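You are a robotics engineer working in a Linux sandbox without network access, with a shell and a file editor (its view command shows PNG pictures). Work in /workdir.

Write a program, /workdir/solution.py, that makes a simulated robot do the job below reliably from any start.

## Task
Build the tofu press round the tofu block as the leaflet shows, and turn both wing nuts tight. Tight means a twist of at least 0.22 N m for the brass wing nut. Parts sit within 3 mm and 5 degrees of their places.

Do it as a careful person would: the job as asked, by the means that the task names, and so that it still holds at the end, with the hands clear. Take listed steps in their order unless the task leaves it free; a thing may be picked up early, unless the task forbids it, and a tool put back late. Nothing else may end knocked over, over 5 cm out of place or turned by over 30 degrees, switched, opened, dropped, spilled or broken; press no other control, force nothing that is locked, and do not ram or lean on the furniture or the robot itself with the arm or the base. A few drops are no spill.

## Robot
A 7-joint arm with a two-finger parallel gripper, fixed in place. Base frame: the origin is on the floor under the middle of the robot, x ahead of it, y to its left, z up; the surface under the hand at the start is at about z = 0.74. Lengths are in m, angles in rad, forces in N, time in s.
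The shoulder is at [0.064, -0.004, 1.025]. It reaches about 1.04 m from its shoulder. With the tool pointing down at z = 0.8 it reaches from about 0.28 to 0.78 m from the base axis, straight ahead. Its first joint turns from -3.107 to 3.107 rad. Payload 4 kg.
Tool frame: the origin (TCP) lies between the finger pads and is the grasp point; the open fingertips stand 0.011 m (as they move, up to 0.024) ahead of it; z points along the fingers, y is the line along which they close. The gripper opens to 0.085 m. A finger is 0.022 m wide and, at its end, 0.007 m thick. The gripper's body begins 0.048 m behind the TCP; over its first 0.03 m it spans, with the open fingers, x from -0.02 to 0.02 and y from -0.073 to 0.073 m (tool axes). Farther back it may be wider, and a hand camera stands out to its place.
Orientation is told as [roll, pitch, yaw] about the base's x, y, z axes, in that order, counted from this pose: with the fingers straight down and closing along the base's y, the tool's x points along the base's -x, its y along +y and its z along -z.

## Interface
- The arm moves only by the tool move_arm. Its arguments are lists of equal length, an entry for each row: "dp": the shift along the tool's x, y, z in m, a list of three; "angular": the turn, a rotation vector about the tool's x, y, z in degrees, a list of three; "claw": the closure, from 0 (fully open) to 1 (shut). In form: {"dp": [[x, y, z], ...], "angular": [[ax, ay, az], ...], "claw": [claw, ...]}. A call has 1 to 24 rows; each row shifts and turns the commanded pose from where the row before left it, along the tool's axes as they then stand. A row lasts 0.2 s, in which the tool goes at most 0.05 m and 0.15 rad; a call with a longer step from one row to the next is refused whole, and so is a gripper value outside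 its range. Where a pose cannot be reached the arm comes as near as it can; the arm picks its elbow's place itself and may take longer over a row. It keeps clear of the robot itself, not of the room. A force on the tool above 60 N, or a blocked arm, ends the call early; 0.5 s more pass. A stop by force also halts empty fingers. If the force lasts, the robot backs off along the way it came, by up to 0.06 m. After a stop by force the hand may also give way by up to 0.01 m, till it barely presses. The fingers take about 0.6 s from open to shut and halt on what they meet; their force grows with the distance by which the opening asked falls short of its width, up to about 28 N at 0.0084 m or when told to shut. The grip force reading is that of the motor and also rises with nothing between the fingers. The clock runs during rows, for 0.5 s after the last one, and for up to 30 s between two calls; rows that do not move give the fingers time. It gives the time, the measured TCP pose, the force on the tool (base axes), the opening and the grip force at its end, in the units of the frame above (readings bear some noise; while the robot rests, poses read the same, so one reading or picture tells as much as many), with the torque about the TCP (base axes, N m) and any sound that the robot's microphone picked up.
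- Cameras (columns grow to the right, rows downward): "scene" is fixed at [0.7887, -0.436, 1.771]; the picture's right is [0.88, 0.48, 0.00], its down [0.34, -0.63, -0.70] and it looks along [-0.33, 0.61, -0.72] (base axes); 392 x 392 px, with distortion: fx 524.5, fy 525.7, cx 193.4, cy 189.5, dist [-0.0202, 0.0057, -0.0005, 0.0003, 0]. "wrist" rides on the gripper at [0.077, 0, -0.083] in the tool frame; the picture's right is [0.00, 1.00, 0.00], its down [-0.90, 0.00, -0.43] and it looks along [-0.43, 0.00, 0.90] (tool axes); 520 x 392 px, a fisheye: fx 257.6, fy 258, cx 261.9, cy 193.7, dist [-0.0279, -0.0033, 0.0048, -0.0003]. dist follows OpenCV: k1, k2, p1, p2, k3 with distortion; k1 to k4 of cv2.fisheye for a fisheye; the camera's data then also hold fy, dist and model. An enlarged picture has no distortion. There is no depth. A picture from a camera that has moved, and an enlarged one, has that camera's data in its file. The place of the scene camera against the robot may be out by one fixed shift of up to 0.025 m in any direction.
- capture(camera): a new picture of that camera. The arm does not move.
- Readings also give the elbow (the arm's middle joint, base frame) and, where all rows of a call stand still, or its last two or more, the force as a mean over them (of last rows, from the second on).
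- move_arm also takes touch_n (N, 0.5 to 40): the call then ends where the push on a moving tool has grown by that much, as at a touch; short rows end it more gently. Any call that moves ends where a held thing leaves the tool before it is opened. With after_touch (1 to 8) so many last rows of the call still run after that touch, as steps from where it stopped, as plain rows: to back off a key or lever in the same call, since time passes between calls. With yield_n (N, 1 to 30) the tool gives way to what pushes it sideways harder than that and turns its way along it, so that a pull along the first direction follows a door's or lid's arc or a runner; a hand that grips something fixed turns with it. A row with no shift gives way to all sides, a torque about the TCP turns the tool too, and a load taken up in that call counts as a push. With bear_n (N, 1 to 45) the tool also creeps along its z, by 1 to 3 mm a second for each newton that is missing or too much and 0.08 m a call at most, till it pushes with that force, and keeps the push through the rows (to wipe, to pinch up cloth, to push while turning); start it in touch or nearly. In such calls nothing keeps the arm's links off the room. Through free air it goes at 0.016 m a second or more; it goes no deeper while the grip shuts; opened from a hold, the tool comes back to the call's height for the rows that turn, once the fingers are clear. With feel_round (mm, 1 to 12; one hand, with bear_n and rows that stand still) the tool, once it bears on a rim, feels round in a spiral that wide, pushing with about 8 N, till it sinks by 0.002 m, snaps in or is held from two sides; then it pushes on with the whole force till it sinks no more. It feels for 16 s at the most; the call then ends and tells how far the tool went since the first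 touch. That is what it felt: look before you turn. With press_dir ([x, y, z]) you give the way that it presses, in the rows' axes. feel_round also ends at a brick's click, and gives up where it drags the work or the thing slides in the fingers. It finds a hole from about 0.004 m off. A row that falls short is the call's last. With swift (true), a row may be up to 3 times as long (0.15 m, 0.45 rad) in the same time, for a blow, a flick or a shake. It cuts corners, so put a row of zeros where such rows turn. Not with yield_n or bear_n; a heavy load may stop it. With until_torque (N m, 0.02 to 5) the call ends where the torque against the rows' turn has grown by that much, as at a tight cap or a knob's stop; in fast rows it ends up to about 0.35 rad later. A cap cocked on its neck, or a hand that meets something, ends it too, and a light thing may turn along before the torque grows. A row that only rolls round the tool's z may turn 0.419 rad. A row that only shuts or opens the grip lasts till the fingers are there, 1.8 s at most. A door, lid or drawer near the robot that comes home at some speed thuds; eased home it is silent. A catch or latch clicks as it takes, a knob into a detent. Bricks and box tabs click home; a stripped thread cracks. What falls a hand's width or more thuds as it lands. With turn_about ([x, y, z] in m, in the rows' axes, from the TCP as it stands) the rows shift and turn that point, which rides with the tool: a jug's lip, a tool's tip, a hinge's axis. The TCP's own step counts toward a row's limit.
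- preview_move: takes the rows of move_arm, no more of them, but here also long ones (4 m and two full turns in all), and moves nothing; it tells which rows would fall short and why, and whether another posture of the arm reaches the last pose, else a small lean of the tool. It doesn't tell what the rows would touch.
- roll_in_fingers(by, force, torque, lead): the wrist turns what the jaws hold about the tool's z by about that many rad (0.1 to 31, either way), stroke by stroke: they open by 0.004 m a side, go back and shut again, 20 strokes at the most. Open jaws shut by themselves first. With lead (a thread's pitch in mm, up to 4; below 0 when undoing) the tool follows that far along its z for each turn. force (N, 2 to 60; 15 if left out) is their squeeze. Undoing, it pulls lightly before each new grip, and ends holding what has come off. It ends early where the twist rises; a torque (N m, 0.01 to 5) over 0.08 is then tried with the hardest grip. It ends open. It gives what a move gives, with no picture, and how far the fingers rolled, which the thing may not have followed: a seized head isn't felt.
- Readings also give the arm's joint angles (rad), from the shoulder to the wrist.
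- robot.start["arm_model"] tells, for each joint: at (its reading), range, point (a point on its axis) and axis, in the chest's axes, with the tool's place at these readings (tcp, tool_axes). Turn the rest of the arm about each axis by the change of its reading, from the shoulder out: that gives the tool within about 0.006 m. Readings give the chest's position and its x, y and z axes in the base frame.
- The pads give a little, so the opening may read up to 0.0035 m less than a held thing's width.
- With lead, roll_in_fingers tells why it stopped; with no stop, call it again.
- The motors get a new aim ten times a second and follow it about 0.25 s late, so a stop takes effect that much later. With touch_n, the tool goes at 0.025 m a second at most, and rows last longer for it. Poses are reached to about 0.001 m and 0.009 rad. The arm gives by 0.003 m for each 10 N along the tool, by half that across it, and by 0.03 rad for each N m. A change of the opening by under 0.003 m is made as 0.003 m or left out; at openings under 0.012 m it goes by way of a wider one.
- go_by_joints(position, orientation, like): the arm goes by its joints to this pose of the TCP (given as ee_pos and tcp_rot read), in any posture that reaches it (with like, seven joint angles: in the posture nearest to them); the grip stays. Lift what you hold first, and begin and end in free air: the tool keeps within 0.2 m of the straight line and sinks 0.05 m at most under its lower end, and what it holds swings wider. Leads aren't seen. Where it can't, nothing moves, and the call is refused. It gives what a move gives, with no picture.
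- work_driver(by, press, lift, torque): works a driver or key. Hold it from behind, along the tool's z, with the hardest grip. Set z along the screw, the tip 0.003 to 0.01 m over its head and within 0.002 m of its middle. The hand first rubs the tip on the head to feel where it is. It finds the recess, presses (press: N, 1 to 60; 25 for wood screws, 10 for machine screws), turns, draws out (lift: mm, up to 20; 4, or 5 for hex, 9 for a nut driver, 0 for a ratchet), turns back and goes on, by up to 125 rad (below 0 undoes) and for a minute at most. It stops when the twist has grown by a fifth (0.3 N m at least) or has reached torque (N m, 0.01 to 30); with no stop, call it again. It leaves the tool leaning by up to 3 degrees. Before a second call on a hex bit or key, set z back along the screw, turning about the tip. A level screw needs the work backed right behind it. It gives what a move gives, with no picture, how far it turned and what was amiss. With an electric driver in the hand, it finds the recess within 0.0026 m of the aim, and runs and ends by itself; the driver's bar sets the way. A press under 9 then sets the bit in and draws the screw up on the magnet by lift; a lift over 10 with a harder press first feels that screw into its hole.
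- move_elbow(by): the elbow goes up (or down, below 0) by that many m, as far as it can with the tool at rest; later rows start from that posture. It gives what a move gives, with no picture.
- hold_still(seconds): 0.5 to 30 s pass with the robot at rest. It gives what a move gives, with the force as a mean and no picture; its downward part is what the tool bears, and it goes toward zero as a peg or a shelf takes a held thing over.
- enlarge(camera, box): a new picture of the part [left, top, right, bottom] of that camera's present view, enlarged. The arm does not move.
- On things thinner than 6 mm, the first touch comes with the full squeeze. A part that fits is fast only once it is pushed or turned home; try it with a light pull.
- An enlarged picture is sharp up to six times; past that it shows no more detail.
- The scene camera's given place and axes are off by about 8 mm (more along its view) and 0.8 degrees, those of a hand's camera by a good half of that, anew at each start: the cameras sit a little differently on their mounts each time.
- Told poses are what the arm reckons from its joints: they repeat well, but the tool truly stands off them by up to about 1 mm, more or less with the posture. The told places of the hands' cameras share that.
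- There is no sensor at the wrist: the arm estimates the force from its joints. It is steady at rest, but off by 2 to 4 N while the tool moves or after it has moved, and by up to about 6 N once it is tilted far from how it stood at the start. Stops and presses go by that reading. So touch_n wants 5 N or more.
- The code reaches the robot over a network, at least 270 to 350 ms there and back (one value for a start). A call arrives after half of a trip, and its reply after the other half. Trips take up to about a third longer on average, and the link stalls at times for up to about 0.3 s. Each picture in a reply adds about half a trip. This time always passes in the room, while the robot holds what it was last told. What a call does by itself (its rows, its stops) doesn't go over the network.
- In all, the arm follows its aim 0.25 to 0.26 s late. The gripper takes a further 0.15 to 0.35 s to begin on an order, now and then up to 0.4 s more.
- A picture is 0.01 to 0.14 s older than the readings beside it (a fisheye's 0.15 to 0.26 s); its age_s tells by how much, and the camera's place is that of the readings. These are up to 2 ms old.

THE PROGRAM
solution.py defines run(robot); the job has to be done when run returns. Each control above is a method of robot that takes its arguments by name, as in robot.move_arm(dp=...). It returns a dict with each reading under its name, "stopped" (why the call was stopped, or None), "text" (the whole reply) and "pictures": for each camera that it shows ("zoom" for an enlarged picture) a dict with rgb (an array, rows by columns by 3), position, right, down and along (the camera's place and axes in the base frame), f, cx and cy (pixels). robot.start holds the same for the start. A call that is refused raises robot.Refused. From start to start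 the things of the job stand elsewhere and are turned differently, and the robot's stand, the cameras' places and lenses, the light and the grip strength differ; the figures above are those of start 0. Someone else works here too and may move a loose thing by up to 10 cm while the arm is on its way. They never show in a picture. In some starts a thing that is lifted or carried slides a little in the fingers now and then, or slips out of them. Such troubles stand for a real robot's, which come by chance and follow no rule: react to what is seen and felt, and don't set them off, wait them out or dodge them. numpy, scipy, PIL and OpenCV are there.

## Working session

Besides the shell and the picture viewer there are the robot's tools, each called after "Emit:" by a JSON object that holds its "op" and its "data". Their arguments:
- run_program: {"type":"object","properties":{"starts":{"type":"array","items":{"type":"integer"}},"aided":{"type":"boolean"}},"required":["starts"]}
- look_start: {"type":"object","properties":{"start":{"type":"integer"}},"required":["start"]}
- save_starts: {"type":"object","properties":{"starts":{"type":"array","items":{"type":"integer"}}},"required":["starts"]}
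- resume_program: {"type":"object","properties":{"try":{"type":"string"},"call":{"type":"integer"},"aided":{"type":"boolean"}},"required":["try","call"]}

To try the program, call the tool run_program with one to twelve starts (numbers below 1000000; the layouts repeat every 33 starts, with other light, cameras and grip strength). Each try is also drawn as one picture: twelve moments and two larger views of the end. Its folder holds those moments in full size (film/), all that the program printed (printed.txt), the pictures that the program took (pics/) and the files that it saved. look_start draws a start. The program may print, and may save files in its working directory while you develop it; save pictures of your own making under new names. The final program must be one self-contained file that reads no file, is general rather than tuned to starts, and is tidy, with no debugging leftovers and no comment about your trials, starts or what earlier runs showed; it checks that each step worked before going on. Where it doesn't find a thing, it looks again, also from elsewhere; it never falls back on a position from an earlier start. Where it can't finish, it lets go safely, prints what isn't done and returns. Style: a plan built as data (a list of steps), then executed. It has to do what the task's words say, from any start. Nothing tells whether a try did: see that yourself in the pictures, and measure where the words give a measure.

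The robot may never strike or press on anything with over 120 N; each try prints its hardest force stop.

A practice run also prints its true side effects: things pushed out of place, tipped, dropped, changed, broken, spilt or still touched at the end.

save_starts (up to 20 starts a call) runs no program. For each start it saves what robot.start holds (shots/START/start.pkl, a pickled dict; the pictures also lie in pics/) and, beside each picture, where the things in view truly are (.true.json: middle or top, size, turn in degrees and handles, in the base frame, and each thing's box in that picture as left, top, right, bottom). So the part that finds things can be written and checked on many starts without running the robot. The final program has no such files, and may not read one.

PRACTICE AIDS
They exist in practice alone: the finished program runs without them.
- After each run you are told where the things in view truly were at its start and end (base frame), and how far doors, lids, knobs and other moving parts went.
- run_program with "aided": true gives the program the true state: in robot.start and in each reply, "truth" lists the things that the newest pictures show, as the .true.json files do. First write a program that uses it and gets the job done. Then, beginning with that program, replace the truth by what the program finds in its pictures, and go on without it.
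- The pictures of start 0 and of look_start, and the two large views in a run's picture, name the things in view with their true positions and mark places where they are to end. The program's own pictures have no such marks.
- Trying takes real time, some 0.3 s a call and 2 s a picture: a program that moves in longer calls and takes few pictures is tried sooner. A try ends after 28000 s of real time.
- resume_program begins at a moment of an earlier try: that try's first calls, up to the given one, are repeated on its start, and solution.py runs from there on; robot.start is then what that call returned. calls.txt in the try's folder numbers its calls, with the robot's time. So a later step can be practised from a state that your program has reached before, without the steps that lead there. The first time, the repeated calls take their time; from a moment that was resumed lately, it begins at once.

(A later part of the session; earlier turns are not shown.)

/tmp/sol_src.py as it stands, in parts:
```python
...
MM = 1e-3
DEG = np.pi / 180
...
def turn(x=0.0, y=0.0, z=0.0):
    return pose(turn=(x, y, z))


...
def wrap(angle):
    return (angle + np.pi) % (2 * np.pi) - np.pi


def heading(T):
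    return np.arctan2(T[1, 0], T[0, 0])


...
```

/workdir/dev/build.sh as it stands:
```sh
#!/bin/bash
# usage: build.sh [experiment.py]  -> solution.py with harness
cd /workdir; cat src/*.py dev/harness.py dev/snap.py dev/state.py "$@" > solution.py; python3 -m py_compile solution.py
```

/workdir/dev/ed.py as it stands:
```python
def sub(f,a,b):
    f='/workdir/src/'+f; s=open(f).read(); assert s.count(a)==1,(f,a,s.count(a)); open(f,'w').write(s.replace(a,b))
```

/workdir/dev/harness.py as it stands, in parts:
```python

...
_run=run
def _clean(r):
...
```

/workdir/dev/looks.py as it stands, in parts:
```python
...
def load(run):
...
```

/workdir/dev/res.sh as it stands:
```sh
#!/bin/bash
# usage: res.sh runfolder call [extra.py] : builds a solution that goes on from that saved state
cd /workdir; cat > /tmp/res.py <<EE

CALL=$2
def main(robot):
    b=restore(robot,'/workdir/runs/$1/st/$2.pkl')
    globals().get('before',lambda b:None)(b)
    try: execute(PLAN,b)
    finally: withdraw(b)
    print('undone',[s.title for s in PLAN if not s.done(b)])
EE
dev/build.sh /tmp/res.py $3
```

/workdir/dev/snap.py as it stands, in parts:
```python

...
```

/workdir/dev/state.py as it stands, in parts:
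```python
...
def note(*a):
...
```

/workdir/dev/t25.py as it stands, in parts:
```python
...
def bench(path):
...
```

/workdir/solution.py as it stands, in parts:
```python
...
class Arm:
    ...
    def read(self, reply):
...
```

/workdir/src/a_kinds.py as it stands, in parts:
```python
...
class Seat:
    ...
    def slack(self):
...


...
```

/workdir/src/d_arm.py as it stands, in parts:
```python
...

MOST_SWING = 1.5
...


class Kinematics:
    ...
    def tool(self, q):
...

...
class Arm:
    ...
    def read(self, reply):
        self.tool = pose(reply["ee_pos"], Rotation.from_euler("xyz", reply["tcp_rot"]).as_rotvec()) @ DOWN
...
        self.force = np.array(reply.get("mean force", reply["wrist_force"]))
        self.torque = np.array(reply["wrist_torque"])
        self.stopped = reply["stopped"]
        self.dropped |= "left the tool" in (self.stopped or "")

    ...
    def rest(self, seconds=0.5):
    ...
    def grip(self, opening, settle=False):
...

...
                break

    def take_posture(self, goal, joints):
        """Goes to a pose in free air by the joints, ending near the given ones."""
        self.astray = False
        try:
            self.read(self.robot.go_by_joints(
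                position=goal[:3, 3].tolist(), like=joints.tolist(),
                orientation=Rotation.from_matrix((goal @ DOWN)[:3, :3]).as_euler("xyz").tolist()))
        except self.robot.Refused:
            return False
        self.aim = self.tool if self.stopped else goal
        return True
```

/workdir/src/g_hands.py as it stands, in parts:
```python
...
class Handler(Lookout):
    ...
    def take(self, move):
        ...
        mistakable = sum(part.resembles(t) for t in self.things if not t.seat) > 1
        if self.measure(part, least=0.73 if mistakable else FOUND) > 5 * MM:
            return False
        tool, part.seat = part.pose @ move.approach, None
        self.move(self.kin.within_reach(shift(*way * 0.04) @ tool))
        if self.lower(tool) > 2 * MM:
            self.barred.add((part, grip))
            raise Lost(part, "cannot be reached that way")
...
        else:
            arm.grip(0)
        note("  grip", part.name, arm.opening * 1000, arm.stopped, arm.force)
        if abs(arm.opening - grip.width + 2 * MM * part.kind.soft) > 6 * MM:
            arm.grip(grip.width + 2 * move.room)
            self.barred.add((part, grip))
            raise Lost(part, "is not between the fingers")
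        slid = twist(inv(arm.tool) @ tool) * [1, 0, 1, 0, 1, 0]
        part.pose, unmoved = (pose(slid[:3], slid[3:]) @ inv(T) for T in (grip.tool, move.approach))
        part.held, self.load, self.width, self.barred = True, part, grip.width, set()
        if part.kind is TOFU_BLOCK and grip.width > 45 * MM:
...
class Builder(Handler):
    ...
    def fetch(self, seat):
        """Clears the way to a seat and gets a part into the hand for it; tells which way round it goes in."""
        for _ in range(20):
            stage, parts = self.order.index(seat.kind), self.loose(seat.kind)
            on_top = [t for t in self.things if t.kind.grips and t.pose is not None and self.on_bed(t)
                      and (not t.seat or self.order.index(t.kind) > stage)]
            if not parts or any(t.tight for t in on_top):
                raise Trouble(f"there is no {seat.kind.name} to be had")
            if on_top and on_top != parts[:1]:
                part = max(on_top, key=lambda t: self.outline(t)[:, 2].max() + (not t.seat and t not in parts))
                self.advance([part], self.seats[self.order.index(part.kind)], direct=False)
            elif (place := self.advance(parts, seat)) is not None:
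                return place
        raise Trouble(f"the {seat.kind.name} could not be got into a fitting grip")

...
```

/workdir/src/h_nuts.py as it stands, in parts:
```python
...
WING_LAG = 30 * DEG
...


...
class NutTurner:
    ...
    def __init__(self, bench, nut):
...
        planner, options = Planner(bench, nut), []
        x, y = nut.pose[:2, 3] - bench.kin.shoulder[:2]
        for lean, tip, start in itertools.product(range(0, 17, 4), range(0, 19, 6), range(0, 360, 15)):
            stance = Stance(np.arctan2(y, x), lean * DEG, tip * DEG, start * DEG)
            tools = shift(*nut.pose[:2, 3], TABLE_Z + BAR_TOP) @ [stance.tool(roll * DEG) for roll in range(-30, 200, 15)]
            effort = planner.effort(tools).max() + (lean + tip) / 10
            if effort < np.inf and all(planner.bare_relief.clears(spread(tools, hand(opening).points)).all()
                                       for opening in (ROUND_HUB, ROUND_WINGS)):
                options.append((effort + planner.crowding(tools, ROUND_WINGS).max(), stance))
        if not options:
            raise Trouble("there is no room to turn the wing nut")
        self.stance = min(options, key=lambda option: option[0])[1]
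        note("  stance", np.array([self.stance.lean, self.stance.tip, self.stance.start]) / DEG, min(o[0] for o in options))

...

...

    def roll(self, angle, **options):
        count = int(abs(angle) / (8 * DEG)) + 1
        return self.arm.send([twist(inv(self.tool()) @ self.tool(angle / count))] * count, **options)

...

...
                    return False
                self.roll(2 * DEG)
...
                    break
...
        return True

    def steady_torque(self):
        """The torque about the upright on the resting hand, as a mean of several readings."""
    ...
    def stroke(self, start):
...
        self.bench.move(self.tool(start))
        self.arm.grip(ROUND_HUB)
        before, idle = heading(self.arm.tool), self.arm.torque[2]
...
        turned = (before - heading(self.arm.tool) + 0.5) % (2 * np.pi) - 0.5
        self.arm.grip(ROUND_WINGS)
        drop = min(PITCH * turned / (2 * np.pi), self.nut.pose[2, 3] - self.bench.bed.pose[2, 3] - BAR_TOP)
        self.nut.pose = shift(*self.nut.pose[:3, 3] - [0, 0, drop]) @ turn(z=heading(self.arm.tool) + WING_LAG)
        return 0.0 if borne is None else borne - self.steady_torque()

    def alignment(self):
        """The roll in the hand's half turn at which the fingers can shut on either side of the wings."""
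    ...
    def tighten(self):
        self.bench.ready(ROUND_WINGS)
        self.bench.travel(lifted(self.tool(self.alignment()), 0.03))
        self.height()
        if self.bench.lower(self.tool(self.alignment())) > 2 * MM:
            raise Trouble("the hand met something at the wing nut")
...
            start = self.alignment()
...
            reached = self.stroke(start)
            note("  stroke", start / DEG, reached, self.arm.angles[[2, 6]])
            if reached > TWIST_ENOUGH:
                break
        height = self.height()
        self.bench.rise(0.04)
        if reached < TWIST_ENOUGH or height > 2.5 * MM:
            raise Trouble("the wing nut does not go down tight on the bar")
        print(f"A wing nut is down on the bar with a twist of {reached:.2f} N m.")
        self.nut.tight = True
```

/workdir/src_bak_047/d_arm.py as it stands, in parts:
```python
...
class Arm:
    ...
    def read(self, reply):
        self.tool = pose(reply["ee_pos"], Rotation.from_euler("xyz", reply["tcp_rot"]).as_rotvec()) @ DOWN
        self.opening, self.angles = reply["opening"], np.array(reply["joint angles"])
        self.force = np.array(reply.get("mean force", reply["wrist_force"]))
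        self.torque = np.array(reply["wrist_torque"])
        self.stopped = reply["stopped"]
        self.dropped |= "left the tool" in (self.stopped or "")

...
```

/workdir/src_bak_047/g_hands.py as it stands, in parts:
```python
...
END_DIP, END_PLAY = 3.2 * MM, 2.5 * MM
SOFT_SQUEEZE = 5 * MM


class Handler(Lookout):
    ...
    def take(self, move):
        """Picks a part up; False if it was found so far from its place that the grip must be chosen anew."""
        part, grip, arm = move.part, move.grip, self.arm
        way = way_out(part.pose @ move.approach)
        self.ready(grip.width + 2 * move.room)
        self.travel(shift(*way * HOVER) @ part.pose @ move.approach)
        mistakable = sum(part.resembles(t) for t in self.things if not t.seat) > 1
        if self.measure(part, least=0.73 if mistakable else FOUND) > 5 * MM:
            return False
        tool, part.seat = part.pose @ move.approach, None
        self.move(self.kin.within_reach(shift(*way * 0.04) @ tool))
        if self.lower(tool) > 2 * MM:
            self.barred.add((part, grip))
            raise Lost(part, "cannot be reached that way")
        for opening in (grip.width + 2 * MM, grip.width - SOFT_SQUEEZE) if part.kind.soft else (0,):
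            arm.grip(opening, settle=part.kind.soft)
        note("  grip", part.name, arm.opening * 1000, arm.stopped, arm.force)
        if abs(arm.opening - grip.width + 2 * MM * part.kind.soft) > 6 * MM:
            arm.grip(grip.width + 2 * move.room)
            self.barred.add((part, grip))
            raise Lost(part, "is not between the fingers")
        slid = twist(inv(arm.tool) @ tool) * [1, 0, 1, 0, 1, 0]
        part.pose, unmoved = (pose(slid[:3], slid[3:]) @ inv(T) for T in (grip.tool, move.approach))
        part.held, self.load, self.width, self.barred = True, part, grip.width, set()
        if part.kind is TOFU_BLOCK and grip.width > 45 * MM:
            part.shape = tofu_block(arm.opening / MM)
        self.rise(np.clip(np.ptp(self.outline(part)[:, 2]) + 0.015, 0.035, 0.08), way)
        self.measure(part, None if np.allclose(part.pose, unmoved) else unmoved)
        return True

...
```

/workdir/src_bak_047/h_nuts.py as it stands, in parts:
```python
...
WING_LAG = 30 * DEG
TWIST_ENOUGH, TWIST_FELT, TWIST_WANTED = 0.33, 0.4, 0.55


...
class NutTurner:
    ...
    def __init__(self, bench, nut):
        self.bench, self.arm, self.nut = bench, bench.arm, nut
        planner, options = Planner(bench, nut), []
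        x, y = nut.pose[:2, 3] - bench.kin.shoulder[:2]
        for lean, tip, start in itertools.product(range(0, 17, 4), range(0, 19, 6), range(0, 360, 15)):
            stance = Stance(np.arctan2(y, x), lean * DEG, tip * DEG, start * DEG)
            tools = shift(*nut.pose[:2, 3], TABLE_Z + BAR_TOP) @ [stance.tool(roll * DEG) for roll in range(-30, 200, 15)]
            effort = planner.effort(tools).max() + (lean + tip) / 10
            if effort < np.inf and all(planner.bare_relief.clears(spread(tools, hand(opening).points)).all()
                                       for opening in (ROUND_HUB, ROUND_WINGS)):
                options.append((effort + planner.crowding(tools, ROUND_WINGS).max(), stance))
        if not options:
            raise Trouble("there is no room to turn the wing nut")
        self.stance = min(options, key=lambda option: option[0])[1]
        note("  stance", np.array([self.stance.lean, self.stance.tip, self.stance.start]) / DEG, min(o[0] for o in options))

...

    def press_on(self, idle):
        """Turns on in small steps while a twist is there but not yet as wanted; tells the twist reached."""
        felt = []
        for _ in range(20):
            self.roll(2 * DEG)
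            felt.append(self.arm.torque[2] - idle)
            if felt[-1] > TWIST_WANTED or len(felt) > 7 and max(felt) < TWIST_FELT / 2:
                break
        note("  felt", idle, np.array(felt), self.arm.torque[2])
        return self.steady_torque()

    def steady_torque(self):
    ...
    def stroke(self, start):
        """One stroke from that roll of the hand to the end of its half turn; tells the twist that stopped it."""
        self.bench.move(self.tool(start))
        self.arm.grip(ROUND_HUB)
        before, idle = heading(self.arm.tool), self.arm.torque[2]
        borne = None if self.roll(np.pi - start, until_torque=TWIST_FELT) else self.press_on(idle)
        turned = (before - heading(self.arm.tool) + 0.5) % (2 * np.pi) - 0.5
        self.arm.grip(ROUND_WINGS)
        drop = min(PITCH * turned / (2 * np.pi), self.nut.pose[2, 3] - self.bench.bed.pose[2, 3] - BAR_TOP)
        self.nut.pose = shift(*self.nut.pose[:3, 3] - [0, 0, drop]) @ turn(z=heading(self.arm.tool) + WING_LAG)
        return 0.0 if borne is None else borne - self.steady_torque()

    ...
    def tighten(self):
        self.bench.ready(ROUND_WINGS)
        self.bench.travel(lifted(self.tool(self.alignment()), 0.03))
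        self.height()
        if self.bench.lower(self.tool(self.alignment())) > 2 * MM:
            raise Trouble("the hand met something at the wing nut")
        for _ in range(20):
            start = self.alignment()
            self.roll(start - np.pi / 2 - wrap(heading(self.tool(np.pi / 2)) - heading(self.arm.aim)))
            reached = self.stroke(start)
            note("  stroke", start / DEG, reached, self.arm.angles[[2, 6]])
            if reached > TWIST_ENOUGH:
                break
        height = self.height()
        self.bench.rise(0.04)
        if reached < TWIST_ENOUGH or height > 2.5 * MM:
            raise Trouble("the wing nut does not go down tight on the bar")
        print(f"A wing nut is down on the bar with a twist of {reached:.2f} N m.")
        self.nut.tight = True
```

```bash
cd /workdir; rm -rf src_bak_047; cp -r src src_bak_047; cd dev; python3 - <<'E'
from ed import sub
sub('h_nuts.py','''TWIST_ENOUGH, TWIST_FELT, TWIST_WANTED = 0.33, 0.4, 0.55
''','''DRAW_UP = 55 * DEG
TWIST_FELT, TWIST_ENOUGH, TWIST_KEPT = 0.4, 0.4, 0.7
''')
sub('h_nuts.py','''        self.bench, self.arm, self.nut = bench, bench.arm, nut
''','''        self.bench, self.arm, self.nut, self.drawn = bench, bench.arm, nut, 0.0
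''')
sub('h_nuts.py','''    def roll(self, angle, **options):
''','''    def rolled(self):
        """How far the hand is into its half turn."""
        return np.pi / 2 + wrap(heading(self.tool(np.pi / 2)) - heading(self.arm.aim))

    def roll(self, angle, **options):
''')
sub('h_nuts.py','''    def press_on(self, idle):
        """Turns on in small steps while a twist is there but not yet as wanted; tells the twist reached."""
        felt = []
        for _ in range(20):
            self.roll(2 * DEG)
            felt.append(self.arm.torque[2] - idle)
            if felt[-1] > TWIST_WANTED or len(felt) > 7 and max(felt) < TWIST_FELT / 2:
                break
        note("  felt", idle, np.array(felt), self.arm.torque[2])
        return self.steady_torque()
''','''    def draw_up(self, idle):
        """Keeps a twist on the seated nut, which yields slowly; False if the half turn is used up too soon."""
        for _ in range(100):
            note("    draw", self.arm.torque[2] - idle, self.drawn / DEG, self.rolled() / DEG, self.arm.opening * 1000)
            if self.arm.torque[2] - idle < TWIST_KEPT:
                if self.rolled() > np.pi:
                    return False
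                self.roll(2 * DEG)
                self.drawn += 2 * DEG * (self.arm.torque[2] - idle > TWIST_FELT)
                if self.drawn > DRAW_UP:
                    break
            self.arm.rest(2)
        return True
''')
sub('h_nuts.py','''        """One stroke from that roll of the hand to the end of its half turn; tells the twist that stopped it."""
''','''        """One stroke from that roll of the hand to the end of its half turn; tells the twist of a nut drawn up."""
''')
sub('h_nuts.py','''        borne = None if self.roll(np.pi - start, until_torque=TWIST_FELT) else self.press_on(idle)
''','''        seated = not self.roll(np.pi - start, until_torque=TWIST_FELT)
        borne = self.steady_torque() if seated and self.draw_up(idle) else None
''')
sub('h_nuts.py','''            self.roll(start - np.pi / 2 - wrap(heading(self.tool(np.pi / 2)) - heading(self.arm.aim)))
''','''            self.roll(start - self.rolled())
''')
sub('h_nuts.py','''        for _ in range(20):
            start = self.alignment()''','''        for _ in range(24):
            start = self.alignment()''')
sub('d_arm.py','''        self.opening, self.angles = reply["opening"], np.array(reply["joint angles"])
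''','''        self.opening, self.squeeze = reply["opening"], reply["gripper_force"]
        self.angles = np.array(reply["joint angles"])
''')
sub('d_arm.py','''    def take_posture(self, goal, joints):''','''    def grip_softly(self, width):
        """Shuts on a soft thing just far enough to bear it, and anew a little farther if the grip is slack."""
        for give in (5 * MM, 6.5 * MM):
            self.grip(width + 2 * MM, settle=True)
            self.grip(width - give, settle=True)
            if self.squeeze > SLACK_GRIP:
                break

    def take_posture(self, goal, joints):''')
sub('d_arm.py','''MOST_SWING = 1.5
''','''MOST_SWING = 1.5
SLACK_GRIP = 1.1
''')
sub('g_hands.py','''        for opening in (grip.width + 2 * MM, grip.width - SOFT_SQUEEZE) if part.kind.soft else (0,):
            arm.grip(opening, settle=part.kind.soft)
''','''        if part.kind.soft:
            arm.grip_softly(grip.width)
        else:
            arm.grip(0)
''')
sub('g_hands.py','''SOFT_SQUEEZE = 5 * MM
''','')
E
cd /workdir; grep -n "SOFT_SQUEEZE\|TWIST_WANTED\|press_on" src/*.py; dev/res.sh 047_start4 965; sed -n 70,125p src/h_nuts.py
```

```text
        return height

    def draw_up(self, idle):
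        """Keeps a twist on the seated nut, which yields slowly; False if the half turn is used up too soon."""
        for _ in range(100):
            note("    draw", self.arm.torque[2] - idle, self.drawn / DEG, self.rolled() / DEG, self.arm.opening * 1000)
            if self.arm.torque[2] - idle < TWIST_KEPT:
                if self.rolled() > np.pi:
                    return False
                self.roll(2 * DEG)
                self.drawn += 2 * DEG * (self.arm.torque[2] - idle > TWIST_FELT)
                if self.drawn > DRAW_UP:
                    break
            self.arm.rest(2)
        return True

    def steady_torque(self):
        """The torque about the upright on the resting hand, as a mean of several readings."""
        readings = []
        for _ in range(5):
            self.arm.rest()
            readings.append(self.arm.torque[2])
        note("  steady", np.array(readings))
        return np.mean(readings)

    def stroke(self, start):
        """One stroke from that roll of the hand to the end of its half turn; tells the twist of a nut drawn up."""
        self.bench.move(self.tool(start))
        self.arm.grip(ROUND_HUB)
        before, idle = heading(self.arm.tool), self.arm.torque[2]
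        seated = not self.roll(np.pi - start, until_torque=TWIST_FELT)
        borne = self.steady_torque() if seated and self.draw_up(idle) else None
        turned = (before - heading(self.arm.tool) + 0.5) % (2 * np.pi) - 0.5
        self.arm.grip(ROUND_WINGS)
        drop = min(PITCH * turned / (2 * np.pi), self.nut.pose[2, 3] - self.bench.bed.pose[2, 3] - BAR_TOP)
        self.nut.pose = shift(*self.nut.pose[:3, 3] - [0, 0, drop]) @ turn(z=heading(self.arm.tool) + WING_LAG)
        return 0.0 if borne is None else borne - self.steady_torque()

    def alignment(self):
        """The roll in the hand's half turn at which the fingers can shut on either side of the wings."""
        return (heading(self.tool()) - heading(self.nut.pose) + WING_LAG / 2 + WING_LAG) % np.pi - WING_LAG

    def tighten(self):
        self.bench.ready(ROUND_WINGS)
        self.bench.travel(lifted(self.tool(self.alignment()), 0.03))
        self.height()
        if self.bench.lower(self.tool(self.alignment())) > 2 * MM:
            raise Trouble("the hand met something at the wing nut")
        for _ in range(24):
            start = self.alignment()
            self.roll(start - self.rolled())
            reached = self.stroke(start)
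            note("  stroke", start / DEG, reached, self.arm.angles[[2, 6]])
            if reached > TWIST_ENOUGH:
                break
        height = self.height()
```

Emit:
{"op": "resume_program", "data": {"try": "047_start4", "call": 965, "aided": true}}

```text
start 4: the program ran to its end; ended at 2726 s after 295 calls; force stops 0; side effects: none; picture: runs/051_start4/film.png
truly, at the start (base frame, m): steel press bed middle [0.466, 0.148, 0.805], turned -102.0 degrees; slatted drain board middle [0.32, 0.054, 0.747], turned 180.0 degrees; firm tofu block middle [0.299, -0.092, 0.765], turned -99.0 degrees; long side board middle [0.508, 0.377, 0.78], turned -107.0 degrees; long side board middle [0.556, 0.362, 0.78], turned -107.0 degrees; short end board middle [0.412, 0.406, 0.776], turned -107.0 degrees; short end board middle [0.46, 0.391, 0.776], turned -107.0 degrees; press lid middle [0.464, -0.095, 0.755], turned -100.0 degrees; dark cross bar middle [0.595, -0.139, 0.747], turned -98.0 degrees; brass wing nut middle [0.429, 0.598, 0.749], turned 68.0 degrees; brass wing nut middle [0.283, 0.145, 0.749], turned 0.0 degrees; board rack middle [0.484, 0.384, 0.749], turned -107.0 degrees
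truly, at the end (base frame, m): steel press bed middle [0.466, 0.148, 0.805], turned -102.0 degrees; firm tofu block middle [0.466, 0.149, 0.792], turned 77.0 degrees; long side board middle [0.431, 0.156, 0.788], turned -102.0 degrees; long side board middle [0.501, 0.141, 0.788], turned -102.0 degrees; short end board middle [0.477, 0.201, 0.792], turned 168.0 degrees; short end board middle [0.455, 0.096, 0.792], turned 168.0 degrees; press lid middle [0.465, 0.148, 0.828], turned 78.0 degrees; dark cross bar middle [0.465, 0.149, 0.851], turned 77.0 degrees; brass wing nut middle [0.447, 0.062, 0.87], turned -138.0 degrees; brass wing nut middle [0.485, 0.234, 0.87], turned -95.0 degrees; board rack middle [0.484, 0.384, 0.749], turned -107.0 degrees; leaflet middle [0.764, 0.261, 0.873], turned -79.0 degrees; blue tofu dish middle [0.299, -0.092, 0.745], turned -96.0 degrees
A wing nut is down on the bar with a twist of 0.75 N m.
undone []
```

```bash
cd /workdir; grep -E "draw" runs/051_start4/note.txt | awk '{printf "%s/%s/%s/%s ",$2,$3,int($4),$5}' | fold -w 200; echo; grep -E "steady|stroke|nut |seated" runs/051_start4/note.txt | tail -12 | cut -c1-150; dev/build.sh
```

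```text
0.29/0.0/80/21.3 0.21/0.0/82/21.6 0.2/0.0/84/21.9 0.24/0.0/86/21.9 0.24/0.0/88/21.9 0.25/0.0/90/21.9 0.26/0.0/92/21.9 0.32/0.0/94/21.9 0.35/0.0/96/21.9 0.24/0.0/98/21.9 0.09/0.0/100/21.9 0.12/0.0/102/
21.9 0.12/0.0/104/21.9 0.1/0.0/106/21.9 0.11/0.0/108/21.9 0.03/0.0/110/21.9 0.02/0.0/112/21.9 0.05/0.0/114/21.9 0.14/0.0/116/21.9 0.1/0.0/118/21.9 0.14/0.0/120/21.9 0.19/0.0/122/21.9 0.14/0.0/124/21.9
 0.13/0.0/126/21.9 0.07/0.0/128/21.9 0.04/0.0/130/21.9 0.21/0.0/132/21.9 0.14/0.0/134/21.9 0.15/0.0/136/21.9 0.1/0.0/138/21.9 0.14/0.0/140/21.9 0.17/0.0/142/21.9 0.06/0.0/144/21.9 0.05/0.0/146/21.9 0.
02/0.0/148/21.9 0.07/0.0/150/21.9 0.04/0.0/152/21.9 0.0/0.0/154/21.9 0.11/0.0/156/21.9 0.06/0.0/158/21.9 -0.05/0.0/160/21.9 -0.04/0.0/162/21.9 -0.01/0.0/164/21.9 0.08/0.0/166/21.9 0.14/0.0/168/21.9 0.
12/0.0/170/21.9 0.02/0.0/172/21.9 0.02/0.0/174/21.9 -0.01/0.0/176/21.9 0.08/0.0/178/21.9 0.05/0.0/180/21.9 0.15/0.0/36/20.1 -0.07/0.0/39/21.6 0.03/2.0/40/21.9 0.54/4.0/42/21.9 -0.05/6.0/44/29.9 -0.06/
8.0/45/25.7 0.52/10.0/47/22.4 0.42/12.0/49/22.4 0.44/14.0/51/22.4 0.52/14.0/54/22.8 0.56/16.0/55/23.1 0.69/18.0/57/23.1 0.63/20.0/59/23.6 0.73/22.0/61/24.0 0.67/22.0/61/23.6 0.64/24.0/63/23.6 0.71/26.
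0/65/23.6 0.65/26.0/65/23.1 0.69/28.0/67/23.6 0.52/30.0/69/24.0 0.59/32.0/71/24.0 0.6/34.0/73/24.5 0.69/36.0/75/24.5 0.57/38.0/77/24.8 0.58/40.0/79/24.8 0.67/42.0/81/24.8 0.59/44.0/82/24.8 0.69/46.0/8
4/24.8 0.62/48.0/86/25.2 0.6/50.0/88/25.2 0.77/52.0/90/25.2 0.73/52.0/90/24.8 0.59/52.0/90/24.5 0.65/54.0/92/24.8 
  stroke -14.83 0.0 [0.75, -1.17]
  stroke -14.89 0.0 [0.76, -1.16]
  stroke -15.0 0.0 [0.77, -1.16]
  stroke -14.83 0.0 [0.75, -1.17]
  stroke -15.0 0.0 [0.75, -1.16]
  stroke -15.0 0.0 [0.76, -1.17]
  steady [0.7, 0.72, 0.58, 0.56, 0.58]
  steady [-0.13, -0.13, -0.12, -0.12, -0.12]
  stroke -14.14 0.75 [0.35, 0.07]
  nut #2 0.93 [-0.73, -1.26, -0.27, -0.0, -0.01, 10.09] 117.82
  seated wing nut 0.07 [0.82, 0.82, 0.81, 0.82] [87.98, -0.6, 117.07, -2.28, -0.3, 7.83]
  seated wing nut 0.07 [0.78, 0.77, 0.77, 0.77] [-86.98, 0.11, 117.82, -0.05, -0.09, -35.05]
```

```bash
cd /workdir/dev; python3 - <<'E'
from ed import sub
sub('h_nuts.py','''                self.drawn += 2 * DEG * (self.arm.torque[2] - idle > TWIST_FELT)
''','''                self.drawn += 2 * DEG * (self.arm.squeeze > WINGS_BEAR)
''')
sub('h_nuts.py','''DRAW_UP = 55 * DEG
''','''DRAW_UP, WINGS_BEAR = 55 * DEG, 8.0
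''')
E
cd /workdir; cat > dev/t46.py <<'E'
import pickle,glob,sys,numpy as np
for d in sorted(glob.glob(sys.argv[1])):
    try: log=pickle.load(open(d+'/log.pkl','rb'))
    except Exception: continue
    last={}
    for n,k,r in log:
        tr=isinstance(r,dict) and r.get('truth') or []
        bed=[t for t in tr if 'bed' in t['name']]
        if not bed: continue
        b=bed[0]; a=np.radians(b['yaw']); R=np.array([[np.cos(a),np.sin(a)],[-np.sin(a),np.cos(a)]])
        for t in tr:
            p=R@(np.array(t['centre'][:2])-b['centre'][:2])*1000
            if t is b or abs(p[0])>100 or abs(p[1])>60: continue
            nm=t['name'].split()[-2 if 'board' in t['name'] or 'tofu' in t['name'] else -1]
            if nm=='side': nm+='+-'[int(p[1]<0)]; p[1]-=36*np.sign(p[1])
            if nm in('end','nut'): w=54 if nm=='end' else 88; nm+='+-'[int(p[0]<0)]; p[0]-=w*np.sign(p[0])
            last[nm]=(np.hypot(*p),(t['yaw']-b['yaw']+45)%90-45,t['tilt'],t['centre'][2])
    print(d[5:],' '.join('%s %.1f/%d/%d'%(k,*v[:3]) for k,v in sorted(last.items()) if 'nut' not in k))
    del log
E
python3 dev/t46.py 'runs/04[0-17]_*';python3 dev/t46.py 'runs/046_*'
```

```text
040_start26 drain 0.0/0/0
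041_start26 drain 0.0/0/0
047_start2 bar 1.0/0/0 drain 0.0/0/0 end+ 0.8/0/0 end- 0.8/0/0 lid 1.0/0/0 side+ 0.4/0/0 side- 0.4/0/0 tofu 0.0/0/0
047_start22 bar 1.4/0/0 drain 1.0/0/0 end+ 0.3/0/0 end- 0.8/0/0 lid 1.0/0/0 side+ 0.7/0/0 side- 0.6/0/0 tofu 1.4/0/0
047_start25 bar 0.0/0/0 drain 1.0/1/0 end+ 0.0/0/0 end- 1.0/0/0 lid 1.0/0/0 side+ 1.0/1/0 side- 0.0/1/0 tofu 1.0/0/0
047_start3 bar 1.0/0/0 drain 0.0/0/0 end+ 0.1/1/0 end- 0.9/1/0 lid 0.0/0/0 side+ 0.3/1/0 side- 0.3/1/0 tofu 1.0/0/0
047_start31 bar 0.0/0/0 drain 1.4/0/0 end+ 1.0/0/0 end- 1.4/0/0 lid 0.0/0/0 side+ 0.8/0/0 side- 0.8/0/0 tofu 1.4/0/0
047_start4 bar 1.4/0/0 drain 1.0/0/0 end+ 0.9/0/0 end- 0.3/0/0 lid 1.0/0/0 side+ 0.5/0/0 side- 0.6/0/0 tofu 1.0/0/0
047_start6 bar 1.4/0/0 drain 1.4/0/0 end+ 1.3/0/0 end- 1.0/0/0 lid 2.0/0/0 side+ 0.8/0/0 side- 0.3/0/0 tofu 2.2/-1/0
047_start7 bar 1.0/0/0 drain 1.0/0/0 end+ 1.7/1/0 end- 0.8/0/0 lid 1.0/1/0 side+ 1.0/0/0 side- 1.2/0/0 tofu 0.0/0/0
046_start18 bar 0.0/0/0 drain 1.0/0/0 end+ 0.7/0/0 end- 1.0/0/0 lid 0.0/0/0 side+ 0.4/0/0 side- 0.9/0/0 tofu 0.0/-1/0
046_start22 bar 1.0/0/0 drain 1.0/0/0 end+ 0.3/0/0 end- 0.8/0/0 lid 1.0/0/0 side+ 0.7/0/0 side- 0.8/0/0 tofu 1.4/0/0
046_start29 bar 1.0/1/0 drain 1.4/1/0 end+ 1.0/0/0 end- 1.5/0/0 lid 1.4/0/0 side+ 0.8/0/0 side- 0.7/0/0 tofu 1.4/1/0
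046_start30 bar 1.0/0/0 drain 1.0/0/0 end+ 0.3/0/0 end- 0.3/-1/0 lid 1.4/0/0 side+ 1.0/0/0 side- 0.5/0/0 tofu 1.0/0/0
046_start31 
046_start32 bar 0.0/0/0 drain 1.0/0/0 end+ 0.5/0/0 end- 1.0/0/0 lid 0.0/0/0 side+ 0.9/0/0 side- 0.6/0/0 tofu 0.0/0/0
046_start66 bar 0.0/0/0 drain 1.0/0/0 end+ 0.9/0/0 end- 1.3/0/0 lid 0.0/0/0 side+ 0.9/0/0 side- 1.1/0/0 tofu 0.0/0/0
046_start67 bar 1.0/-1/0 drain 1.0/0/0 end+ 0.3/0/0 end- 1.9/0/0 lid 0.0/0/0 side+ 0.4/0/0 side- 0.7/0/0 tofu 0.0/-1/0
```

```bash
cd /workdir; cat > dev/final.py <<'E'
"""src/*.py without the debug lines -> solution.py"""
import glob,re,ast
text=''.join(open(f).read() for f in sorted(glob.glob('/workdir/src/*.py')))
drop=re.compile(r'\s*(note\(|if not finished: note\(|p0 = self\.arm\.tool$|fit\.bloom = )')
text=''.join(l for l in text.splitlines(True) if not drop.match(l.rstrip('\n')))
ast.parse(text)
open('/workdir/solution.py','w').write(text)
E
python3 dev/final.py; wc solution.py; grep -n -E "note\(|snap\(|\btw\(|\.log\b|truth|open\(|bloom" solution.py; python3 -m pyflakes solution.py 2>&1 | head; awk 'length>120' solution.py | wc -l; awk 'length>125 {print FILENAME": "FNR": "length}' solution.py; python3 - <<'E'
import ast,re,collections
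src=open('/workdir/solution.py').read(); tree=ast.parse(src)
names=collections.Counter(re.findall(r'[A-Za-z_][A-Za-z_0-9]*',src))
defs=[n.name for n in ast.walk(tree) if isinstance(n,(ast.FunctionDef,ast.ClassDef))]
for n in ast.walk(tree):
    if isinstance(n,ast.Name) and isinstance(n.ctx,ast.Store): defs.append(n.id)
    if isinstance(n,ast.Attribute) and isinstance(n.ctx,ast.Store): defs.append(n.attr)
print('only once:',sorted({d for d in defs if names[d]==1}))
for f in ast.walk(tree):
    if isinstance(f,ast.FunctionDef):
        st={n.id for n in ast.walk(f) if isinstance(n,ast.Name) and isinstance(n.ctx,ast.Store)}|{a.arg for a in f.args.args}
        ld={n.id for n in ast.walk(f) if isinstance(n,ast.Name) and isinstance(n.ctx,ast.Load)}
        if st-ld-{'_','self'}: print(f.name,st-ld-{'_','self'})
E
```

```text
  2224  13141 108651 solution.py
506:        self.tone = 40 * np.log(self.rgb + 40)
565:        self.by_bloom = np.sign((own * grazing[keep]).sum(1)) * self.outline
638:                row[:, 7 * k:7 * k + 7] = np.c_[e.by_thing, e.by_bloom]
641:                miss = miss - e.by_bloom * moved[7 * k + 6]
719:    light = np.log(rgb + 12)
python3.13: No module named pyflakes
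5
solution.py: 1312: 126
only once: []
```

```bash
cd /workdir; awk 'length>120 {print FILENAME": "FNR": "$0}' src/*.py | grep -v "note("
```

```text
src/a_kinds.py: 49:     for angle, lean, side in itertools.product(np.arange(4) * np.pi / 2, np.arange(-60, 61, 7.5) * DEG, (SAME, HALF_TURN)):
src/a_kinds.py: 119:                  [((-61, -11, 8), (61, 11, 30), 1), ((-46, -28.5, 0), (46, 28.5, 8), 1), ((-46, -11, 0), (46, 11, 30), 2)],
src/e_bench.py: 144:         solid = np.vstack([self.corners(), hand(self.width).points[::12], apply(self.load.pose, self.load.shape.points[::4])])
src/f_plan.py: 149:             tries[1:1] = [(1 + mm, inv(self.part.pose) @ lifted(self.squared(), mm * MM) @ grips.tools) for mm in (0, 1.5)]
src/h_nuts.py: 36:             tools = shift(*nut.pose[:2, 3], TABLE_Z + BAR_TOP) @ [stance.tool(roll * DEG) for roll in range(-30, 200, 15)]
```

```bash
cd /workdir && ls && wc -l src/*.py solution.py && cat dev/final.py && awk 'length>120 {print FILENAME": "FNR": "$0}' src/*.py
```

```text
__pycache__
dev
out
pics
runs
shots
solution.py
src
src_bak_036
src_bak_039
src_bak_047
start0
   281 src/a_geom.py
   166 src/a_kinds.py
   251 src/b_vision.py
   299 src/c_find.py
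   177 src/d_arm.py
   350 src/e_bench.py
   196 src/f_plan.py
   278 src/g_hands.py
   130 src/h_nuts.py
   125 src/i_job.py
  2224 solution.py
  4477 total
"""src/*.py without the debug lines -> solution.py"""
import glob,re,ast
text=''.join(open(f).read() for f in sorted(glob.glob('/workdir/src/*.py')))
drop=re.compile(r'\s*(note\(|if not finished: note\(|p0 = self\.arm\.tool$|fit\.bloom = )')
text=''.join(l for l in text.splitlines(True) if not drop.match(l.rstrip('\n')))
ast.parse(text)
open('/workdir/solution.py','w').write(text)
src/a_kinds.py: 49:     for angle, lean, side in itertools.product(np.arange(4) * np.pi / 2, np.arange(-60, 61, 7.5) * DEG, (SAME, HALF_TURN)):
src/a_kinds.py: 119:                  [((-61, -11, 8), (61, 11, 30), 1), ((-46, -28.5, 0), (46, 28.5, 8), 1), ((-46, -11, 0), (46, 11, 30), 2)],
src/e_bench.py: 144:         solid = np.vstack([self.corners(), hand(self.width).points[::12], apply(self.load.pose, self.load.shape.points[::4])])
src/f_plan.py: 149:             tries[1:1] = [(1 + mm, inv(self.part.pose) @ lifted(self.squared(), mm * MM) @ grips.tools) for mm in (0, 1.5)]
src/g_hands.py: 157:         note(" move", move.part.name, move.final, move.cost, move.room * 1000, tw(move.part.pose), tw(move.to), tw(move.grip.tool))
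src/g_hands.py: 188:         note("  bed", snap(views, self.things, [bed, self.load]), tw(inv(before) @ bed.pose), found, tw(inv(held) @ self.load.pose), share)
src/g_hands.py: 249:             note("  at entry", misfit(part.shape, self.where(part), self.bed.pose @ aim) * [1e3, 1e3, 1e3, 57.3, 57.3, 57.3], height * 1000, "end", end * np.sign(part.pose[0, 0]))
src/h_nuts.py: 36:             tools = shift(*nut.pose[:2, 3], TABLE_Z + BAR_TOP) @ [stance.tool(roll * DEG) for roll in range(-30, 200, 15)]
src/h_nuts.py: 44:         note("  stance", np.array([self.stance.lean, self.stance.tip, self.stance.start]) / DEG, min(o[0] for o in options))
src/h_nuts.py: 64:         note("  nut", snap(views, things, [nut]), share, tw(inv(before) @ nut.pose), (inv(self.bench.bed.pose) @ nut.pose)[2, 3] * 1000)
```

```bash
cd /workdir && cat src/i_job.py src/h_nuts.py
```

```text
# ---------------------------------------------------------------- the plan

class Survey:
    title = "finding all parts"

    def done(self, builder):
        return builder.rim is not None and not any(t.kind.grips for t in builder.missing())

    def do(self, builder):
        if builder.rim is None:
            builder.survey()
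        builder.find_missing()
        for thing in builder.missing():
            if thing.kind.grips:
                raise Trouble(f"the {thing.name} cannot be found")


@dataclass(frozen=True)
class Fit:
    seat: Seat

    @property
    def title(self):
        return f"fitting the {self.seat.name}"

    def done(self, builder):
        return builder.occupant(self.seat) is not None

    def do(self, builder):
        builder.install(self.seat)


@dataclass(frozen=True)
class Tighten:
    seat: Seat

    @property
    def title(self):
        return f"tightening the {self.seat.name}"

    def done(self, builder):
        return getattr(builder.occupant(self.seat), "tight", False)

    def do(self, builder):
        NutTurner(builder, builder.occupant(self.seat)).tighten()


class Inspect:
    title = "checking the finished press"

    def done(self, builder):
        return builder.inspected

    def do(self, builder):
        builder.review(builder.bed.middle)
        builder.inspected = True


def seat(name, kind, x, y, z, entry, turned=SAME, snug=False):
    return Seat(name, kind, shift(x * MM, y * MM, z * MM) @ turned, entry * MM, snug)


FIRST_NUT = seat("first wing nut", WING_NUT, STUD_X, 0, 124.5, 6)
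SECOND_NUT = seat("second wing nut", WING_NUT, -STUD_X, 0, 124.5, 6)
PLAN = [
    Survey(),
    Fit(seat("drain board", DRAIN_BOARD, 0, 0, RECESS_FLOOR, 4, snug=True)),
    Fit(seat("tofu", TOFU_BLOCK, 0, 0, 32, 3)),
    Fit(seat("first long board", LONG_BOARD, 0, 36, GROOVE_FLOOR, 8, snug=True)),
    Fit(seat("second long board", LONG_BOARD, 0, -36, GROOVE_FLOOR, 8, snug=True)),
    Fit(seat("first short board", SHORT_BOARD, 54, 0, BED_TOP, 61, QUARTER_TURN)),
    Fit(seat("second short board", SHORT_BOARD, -54, 0, BED_TOP, 61, QUARTER_TURN)),
    Fit(seat("lid", PRESS_LID, 0, 0, 73, 9)),
    Fit(seat("cross bar", CROSS_BAR, 0, 0, SHOULDER, 27)),
    Fit(FIRST_NUT),
    Tighten(FIRST_NUT),
    Fit(SECOND_NUT),
    Tighten(SECOND_NUT),
    Inspect(),
]
ATTEMPTS = 40


def execute(plan, builder):
    """Does the first step that is not done, again and again, recovering from troubles on the way."""
    attempts, trouble = collections.Counter(), None
    while pending := [step for step in plan if not step.done(builder)]:
        attempts[pending[0]] += 1
        if attempts[pending[0]] > ATTEMPTS:
            return
        try:
            if trouble:
                builder.recover(trouble)
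                trouble = None
            else:
                note("STEP", pending[0].title, len(builder.robot.log))
                pending[0].do(builder)
        except (Trouble, builder.robot.Refused) as error:
            note("TROUBLE", str(error), len(builder.robot.log))
            print(f"While {pending[0].title}: {error}.")
            trouble = error


def withdraw(builder):
    """Leaves the hand empty and clear of everything."""
    for _ in range(3):
        try:
            if builder.load:
                builder.free_hand()
            builder.move(builder.aloft(lifted(builder.arm.tool, 0.05)), step=0.015)
            return
        except (Trouble, builder.robot.Refused) as error:
            print(f"While withdrawing: {error}.")


def run(robot):
    builder = Builder(robot, [step.seat for step in PLAN if isinstance(step, Fit)])
    try:
        execute(PLAN, builder)
    finally:
        withdraw(builder)
    undone = [step.title for step in PLAN if not step.done(builder)]
    print("Not done: " + "; ".join(undone) + "." if undone else "The press is built and both wing nuts are tight.")


# ---------------------------------------------------------------- turning the wing nuts

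PITCH = 1.25 * MM
BAR_TOP = (SHOULDER + 14) * MM
ROUND_HUB, ROUND_WINGS = 21 * MM, 60 * MM
WING_LAG = 30 * DEG
DRAW_UP, WINGS_BEAR = 55 * DEG, 8.0
TWIST_FELT, TWIST_ENOUGH, TWIST_KEPT = 0.4, 0.4, 0.7


@dataclass(frozen=True)
class Stance:
    """How the hand goes round a nut: about an axis leant towards the robot, and tipped away from its camera."""
    bearing: float
    lean: float
    tip: float
    start: float

    def tool(self, roll):
        """The tool's pose over the middle of the nut's underside."""
        return (shift(z=(13 + 10 * np.sin(self.lean + self.tip)) * MM) @ turn(z=self.bearing) @ turn(y=-self.lean)
                @ DOWN @ turn(z=self.start + roll) @ turn(y=self.tip) @ shift(z=5 * MM - fingertip(ROUND_HUB)))


class NutTurner:
    """Turns a wing nut by half turns. The fingers lie loosely round its hub and push its wings."""

    def __init__(self, bench, nut):
        self.bench, self.arm, self.nut, self.drawn = bench, bench.arm, nut, 0.0
        planner, options = Planner(bench, nut), []
        x, y = nut.pose[:2, 3] - bench.kin.shoulder[:2]
        for lean, tip, start in itertools.product(range(0, 17, 4), range(0, 19, 6), range(0, 360, 15)):
            stance = Stance(np.arctan2(y, x), lean * DEG, tip * DEG, start * DEG)
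            tools = shift(*nut.pose[:2, 3], TABLE_Z + BAR_TOP) @ [stance.tool(roll * DEG) for roll in range(-30, 200, 15)]
            effort = planner.effort(tools).max() + (lean + tip) / 10
            if effort < np.inf and all(planner.bare_relief.clears(spread(tools, hand(opening).points)).all()
                                       for opening in (ROUND_HUB, ROUND_WINGS)):
                options.append((effort + planner.crowding(tools, ROUND_WINGS).max(), stance))
        if not options:
            raise Trouble("there is no room to turn the wing nut")
        self.stance = min(options, key=lambda option: option[0])[1]
        note("  stance", np.array([self.stance.lean, self.stance.tip, self.stance.start]) / DEG, min(o[0] for o in options))

    def tool(self, roll=0.0):
        return shift(*self.nut.pose[:3, 3]) @ self.stance.tool(roll)

    def rolled(self):
        """How far the hand is into its half turn."""
        return np.pi / 2 + wrap(heading(self.tool(np.pi / 2)) - heading(self.arm.aim))

    def roll(self, angle, **options):
        count = int(abs(angle) / (8 * DEG)) + 1
        return self.arm.send([twist(inv(self.tool()) @ self.tool(angle / count))] * count, **options)

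    def height(self):
        """Looks at the nut; tells how far it is above the bar."""
        nut, things = self.nut, self.bench.things
        views = self.bench.close_views(self.bench.outline(nut), 20, 1)
        before = nut.pose
        sweep(views, nut, things, [sigmas(0, 0, 4, 0, 0, 0), sigmas(0, 0, 0, 0, 0, 20)])
        share = fit(views, {nut: sigmas(0.7, 0.7, 2, 0.1, 0.1, 10)}, things, reaches=WIDE_REACH)[nut][0]
        note("  nut", snap(views, things, [nut]), share, tw(inv(before) @ nut.pose), (inv(self.bench.bed.pose) @ nut.pose)[2, 3] * 1000)
        height = (inv(self.bench.bed.pose) @ nut.pose)[2, 3] - BAR_TOP
        if share < ABSENT:
            nut.pose = before
            raise Lost(nut)
        nut.pose = shift(*before[:2, 3], nut.pose[2, 3]) @ turn(z=heading(nut.pose))
        return height

    def draw_up(self, idle):
        """Keeps a twist on the seated nut, which yields slowly; False if the half turn is used up too soon."""
        for _ in range(100):
            note("    draw", self.arm.torque[2] - idle, self.drawn / DEG, self.rolled() / DEG, self.arm.opening * 1000)
            if self.arm.torque[2] - idle < TWIST_KEPT:
                if self.rolled() > np.pi:
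                    return False
                self.roll(2 * DEG)
                self.drawn += 2 * DEG * (self.arm.squeeze > WINGS_BEAR)
                if self.drawn > DRAW_UP:
                    break
            self.arm.rest(2)
        return True

    def steady_torque(self):
        """The torque about the upright on the resting hand, as a mean of several readings."""
        readings = []
        for _ in range(5):
            self.arm.rest()
            readings.append(self.arm.torque[2])
        note("  steady", np.array(readings))
        return np.mean(readings)

    def stroke(self, start):
        """One stroke from that roll of the hand to the end of its half turn; tells the twist of a nut drawn up."""
        self.bench.move(self.tool(start))
        self.arm.grip(ROUND_HUB)
        before, idle = heading(self.arm.tool), self.arm.torque[2]
        seated = not self.roll(np.pi - start, until_torque=TWIST_FELT)
        borne = self.steady_torque() if seated and self.draw_up(idle) else None
        turned = (before - heading(self.arm.tool) + 0.5) % (2 * np.pi) - 0.5
        self.arm.grip(ROUND_WINGS)
        drop = min(PITCH * turned / (2 * np.pi), self.nut.pose[2, 3] - self.bench.bed.pose[2, 3] - BAR_TOP)
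        self.nut.pose = shift(*self.nut.pose[:3, 3] - [0, 0, drop]) @ turn(z=heading(self.arm.tool) + WING_LAG)
        return 0.0 if borne is None else borne - self.steady_torque()

    def alignment(self):
        """The roll in the hand's half turn at which the fingers can shut on either side of the wings."""
        return (heading(self.tool()) - heading(self.nut.pose) + WING_LAG / 2 + WING_LAG) % np.pi - WING_LAG

    def tighten(self):
        self.bench.ready(ROUND_WINGS)
        self.bench.travel(lifted(self.tool(self.alignment()), 0.03))
        self.height()
        if self.bench.lower(self.tool(self.alignment())) > 2 * MM:
            raise Trouble("the hand met something at the wing nut")
        for _ in range(24):
            start = self.alignment()
            self.roll(start - self.rolled())
            reached = self.stroke(start)
            note("  stroke", start / DEG, reached, self.arm.angles[[2, 6]])
            if reached > TWIST_ENOUGH:
                break
        height = self.height()
        self.bench.rise(0.04)
        if reached < TWIST_ENOUGH or height > 2.5 * MM:
            raise Trouble("the wing nut does not go down tight on the bar")
        print(f"A wing nut is down on the bar with a twist of {reached:.2f} N m.")
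        self.nut.tight = True
```

```bash
cd /workdir && sed -n 45,53p src/a_kinds.py; sed -n 116,122p src/a_kinds.py; sed -n 140,148p src/e_bench.py; sed -n 145,152p src/f_plan.py
```

```text
def wing_pinches():
    """Grips on a nut's wing tips, at every lean and as deep as the table allows in each of its rests."""
    grips = []
    for angle, lean, side in itertools.product(np.arange(4) * np.pi / 2, np.arange(-60, 61, 7.5) * DEG, (SAME, HALF_TURN)):
        rest, slope = turn(x=angle), np.array([abs(np.sin(lean)), np.cos(lean)])
        room = rest[2, :3] @ WING_TIPS - apply(rest, NUT.points)[:, 2].min() - 1.4 * MM
        across = min(11 * MM, room / slope.sum())
        depth = min((room - across * slope[0]) / slope[1], 17 * MM)
                   [((-54, -6, 30), (54, 6, 60), 1), ((-29, -6, 0), (29, 6, 60), 1), ((-29, -6, 0), (29, 6, 60), 2)],
                   ANY_SIDE, stand=BOARD_RACK)
PRESS_LID = Kind("lid", LID, "pale wood", 1, grips_from_above(22, 12),
                 [((-61, -11, 8), (61, 11, 30), 1), ((-46, -28.5, 0), (46, 28.5, 8), 1), ((-46, -11, 0), (46, 11, 30), 2)],
                 (SAME, ON_END, OVER))
CROSS_BAR = Kind("cross bar", BAR, "dark wood", 1, grips_from_above(28, 3),
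                 [((-80, -14, 0), (80, 14, 14), 1), ((-80, -14, 0), (80, 14, 14), 2)], (SAME, ON_FACE), reversible=True)
        return [start] + way + [end]

    def carrying_height(self, goal):
        """The least height at which a load passes over all that stands, or may be put, near its way."""
        solid = np.vstack([self.corners(), hand(self.width).points[::12], apply(self.load.pose, self.load.shape.points[::4])])
        points = spread(np.array(self.route(goal, TABLE_Z + 0.03)), solid)
        rise, height = (points[..., 2] - points[..., 2].min(1, keepdims=True)).ravel(), TABLE_Z
        for thing in self.things:
            if thing.pose is None:
    def approaches(self, grips, skews):
        """For each grip the effort, the tool's pose on the part and the fingers' room; askew if need be."""
        tries = [(0, grips.tools)] + [(abs(skew), np.array([g.askew(skew * DEG) for g in grips.all])) for skew in skews]
        if self.kind is WING_NUT:
            tries[1:1] = [(1 + mm, inv(self.part.pose) @ lifted(self.squared(), mm * MM) @ grips.tools) for mm in (0, 1.5)]
        best, tools, rooms = np.full(len(grips.all), np.inf), grips.tools.copy(), np.zeros(len(grips.all))
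        for toll, tried in tries:
            efforts = self.efforts(self.part.pose, tried, grips.corners) + toll
```

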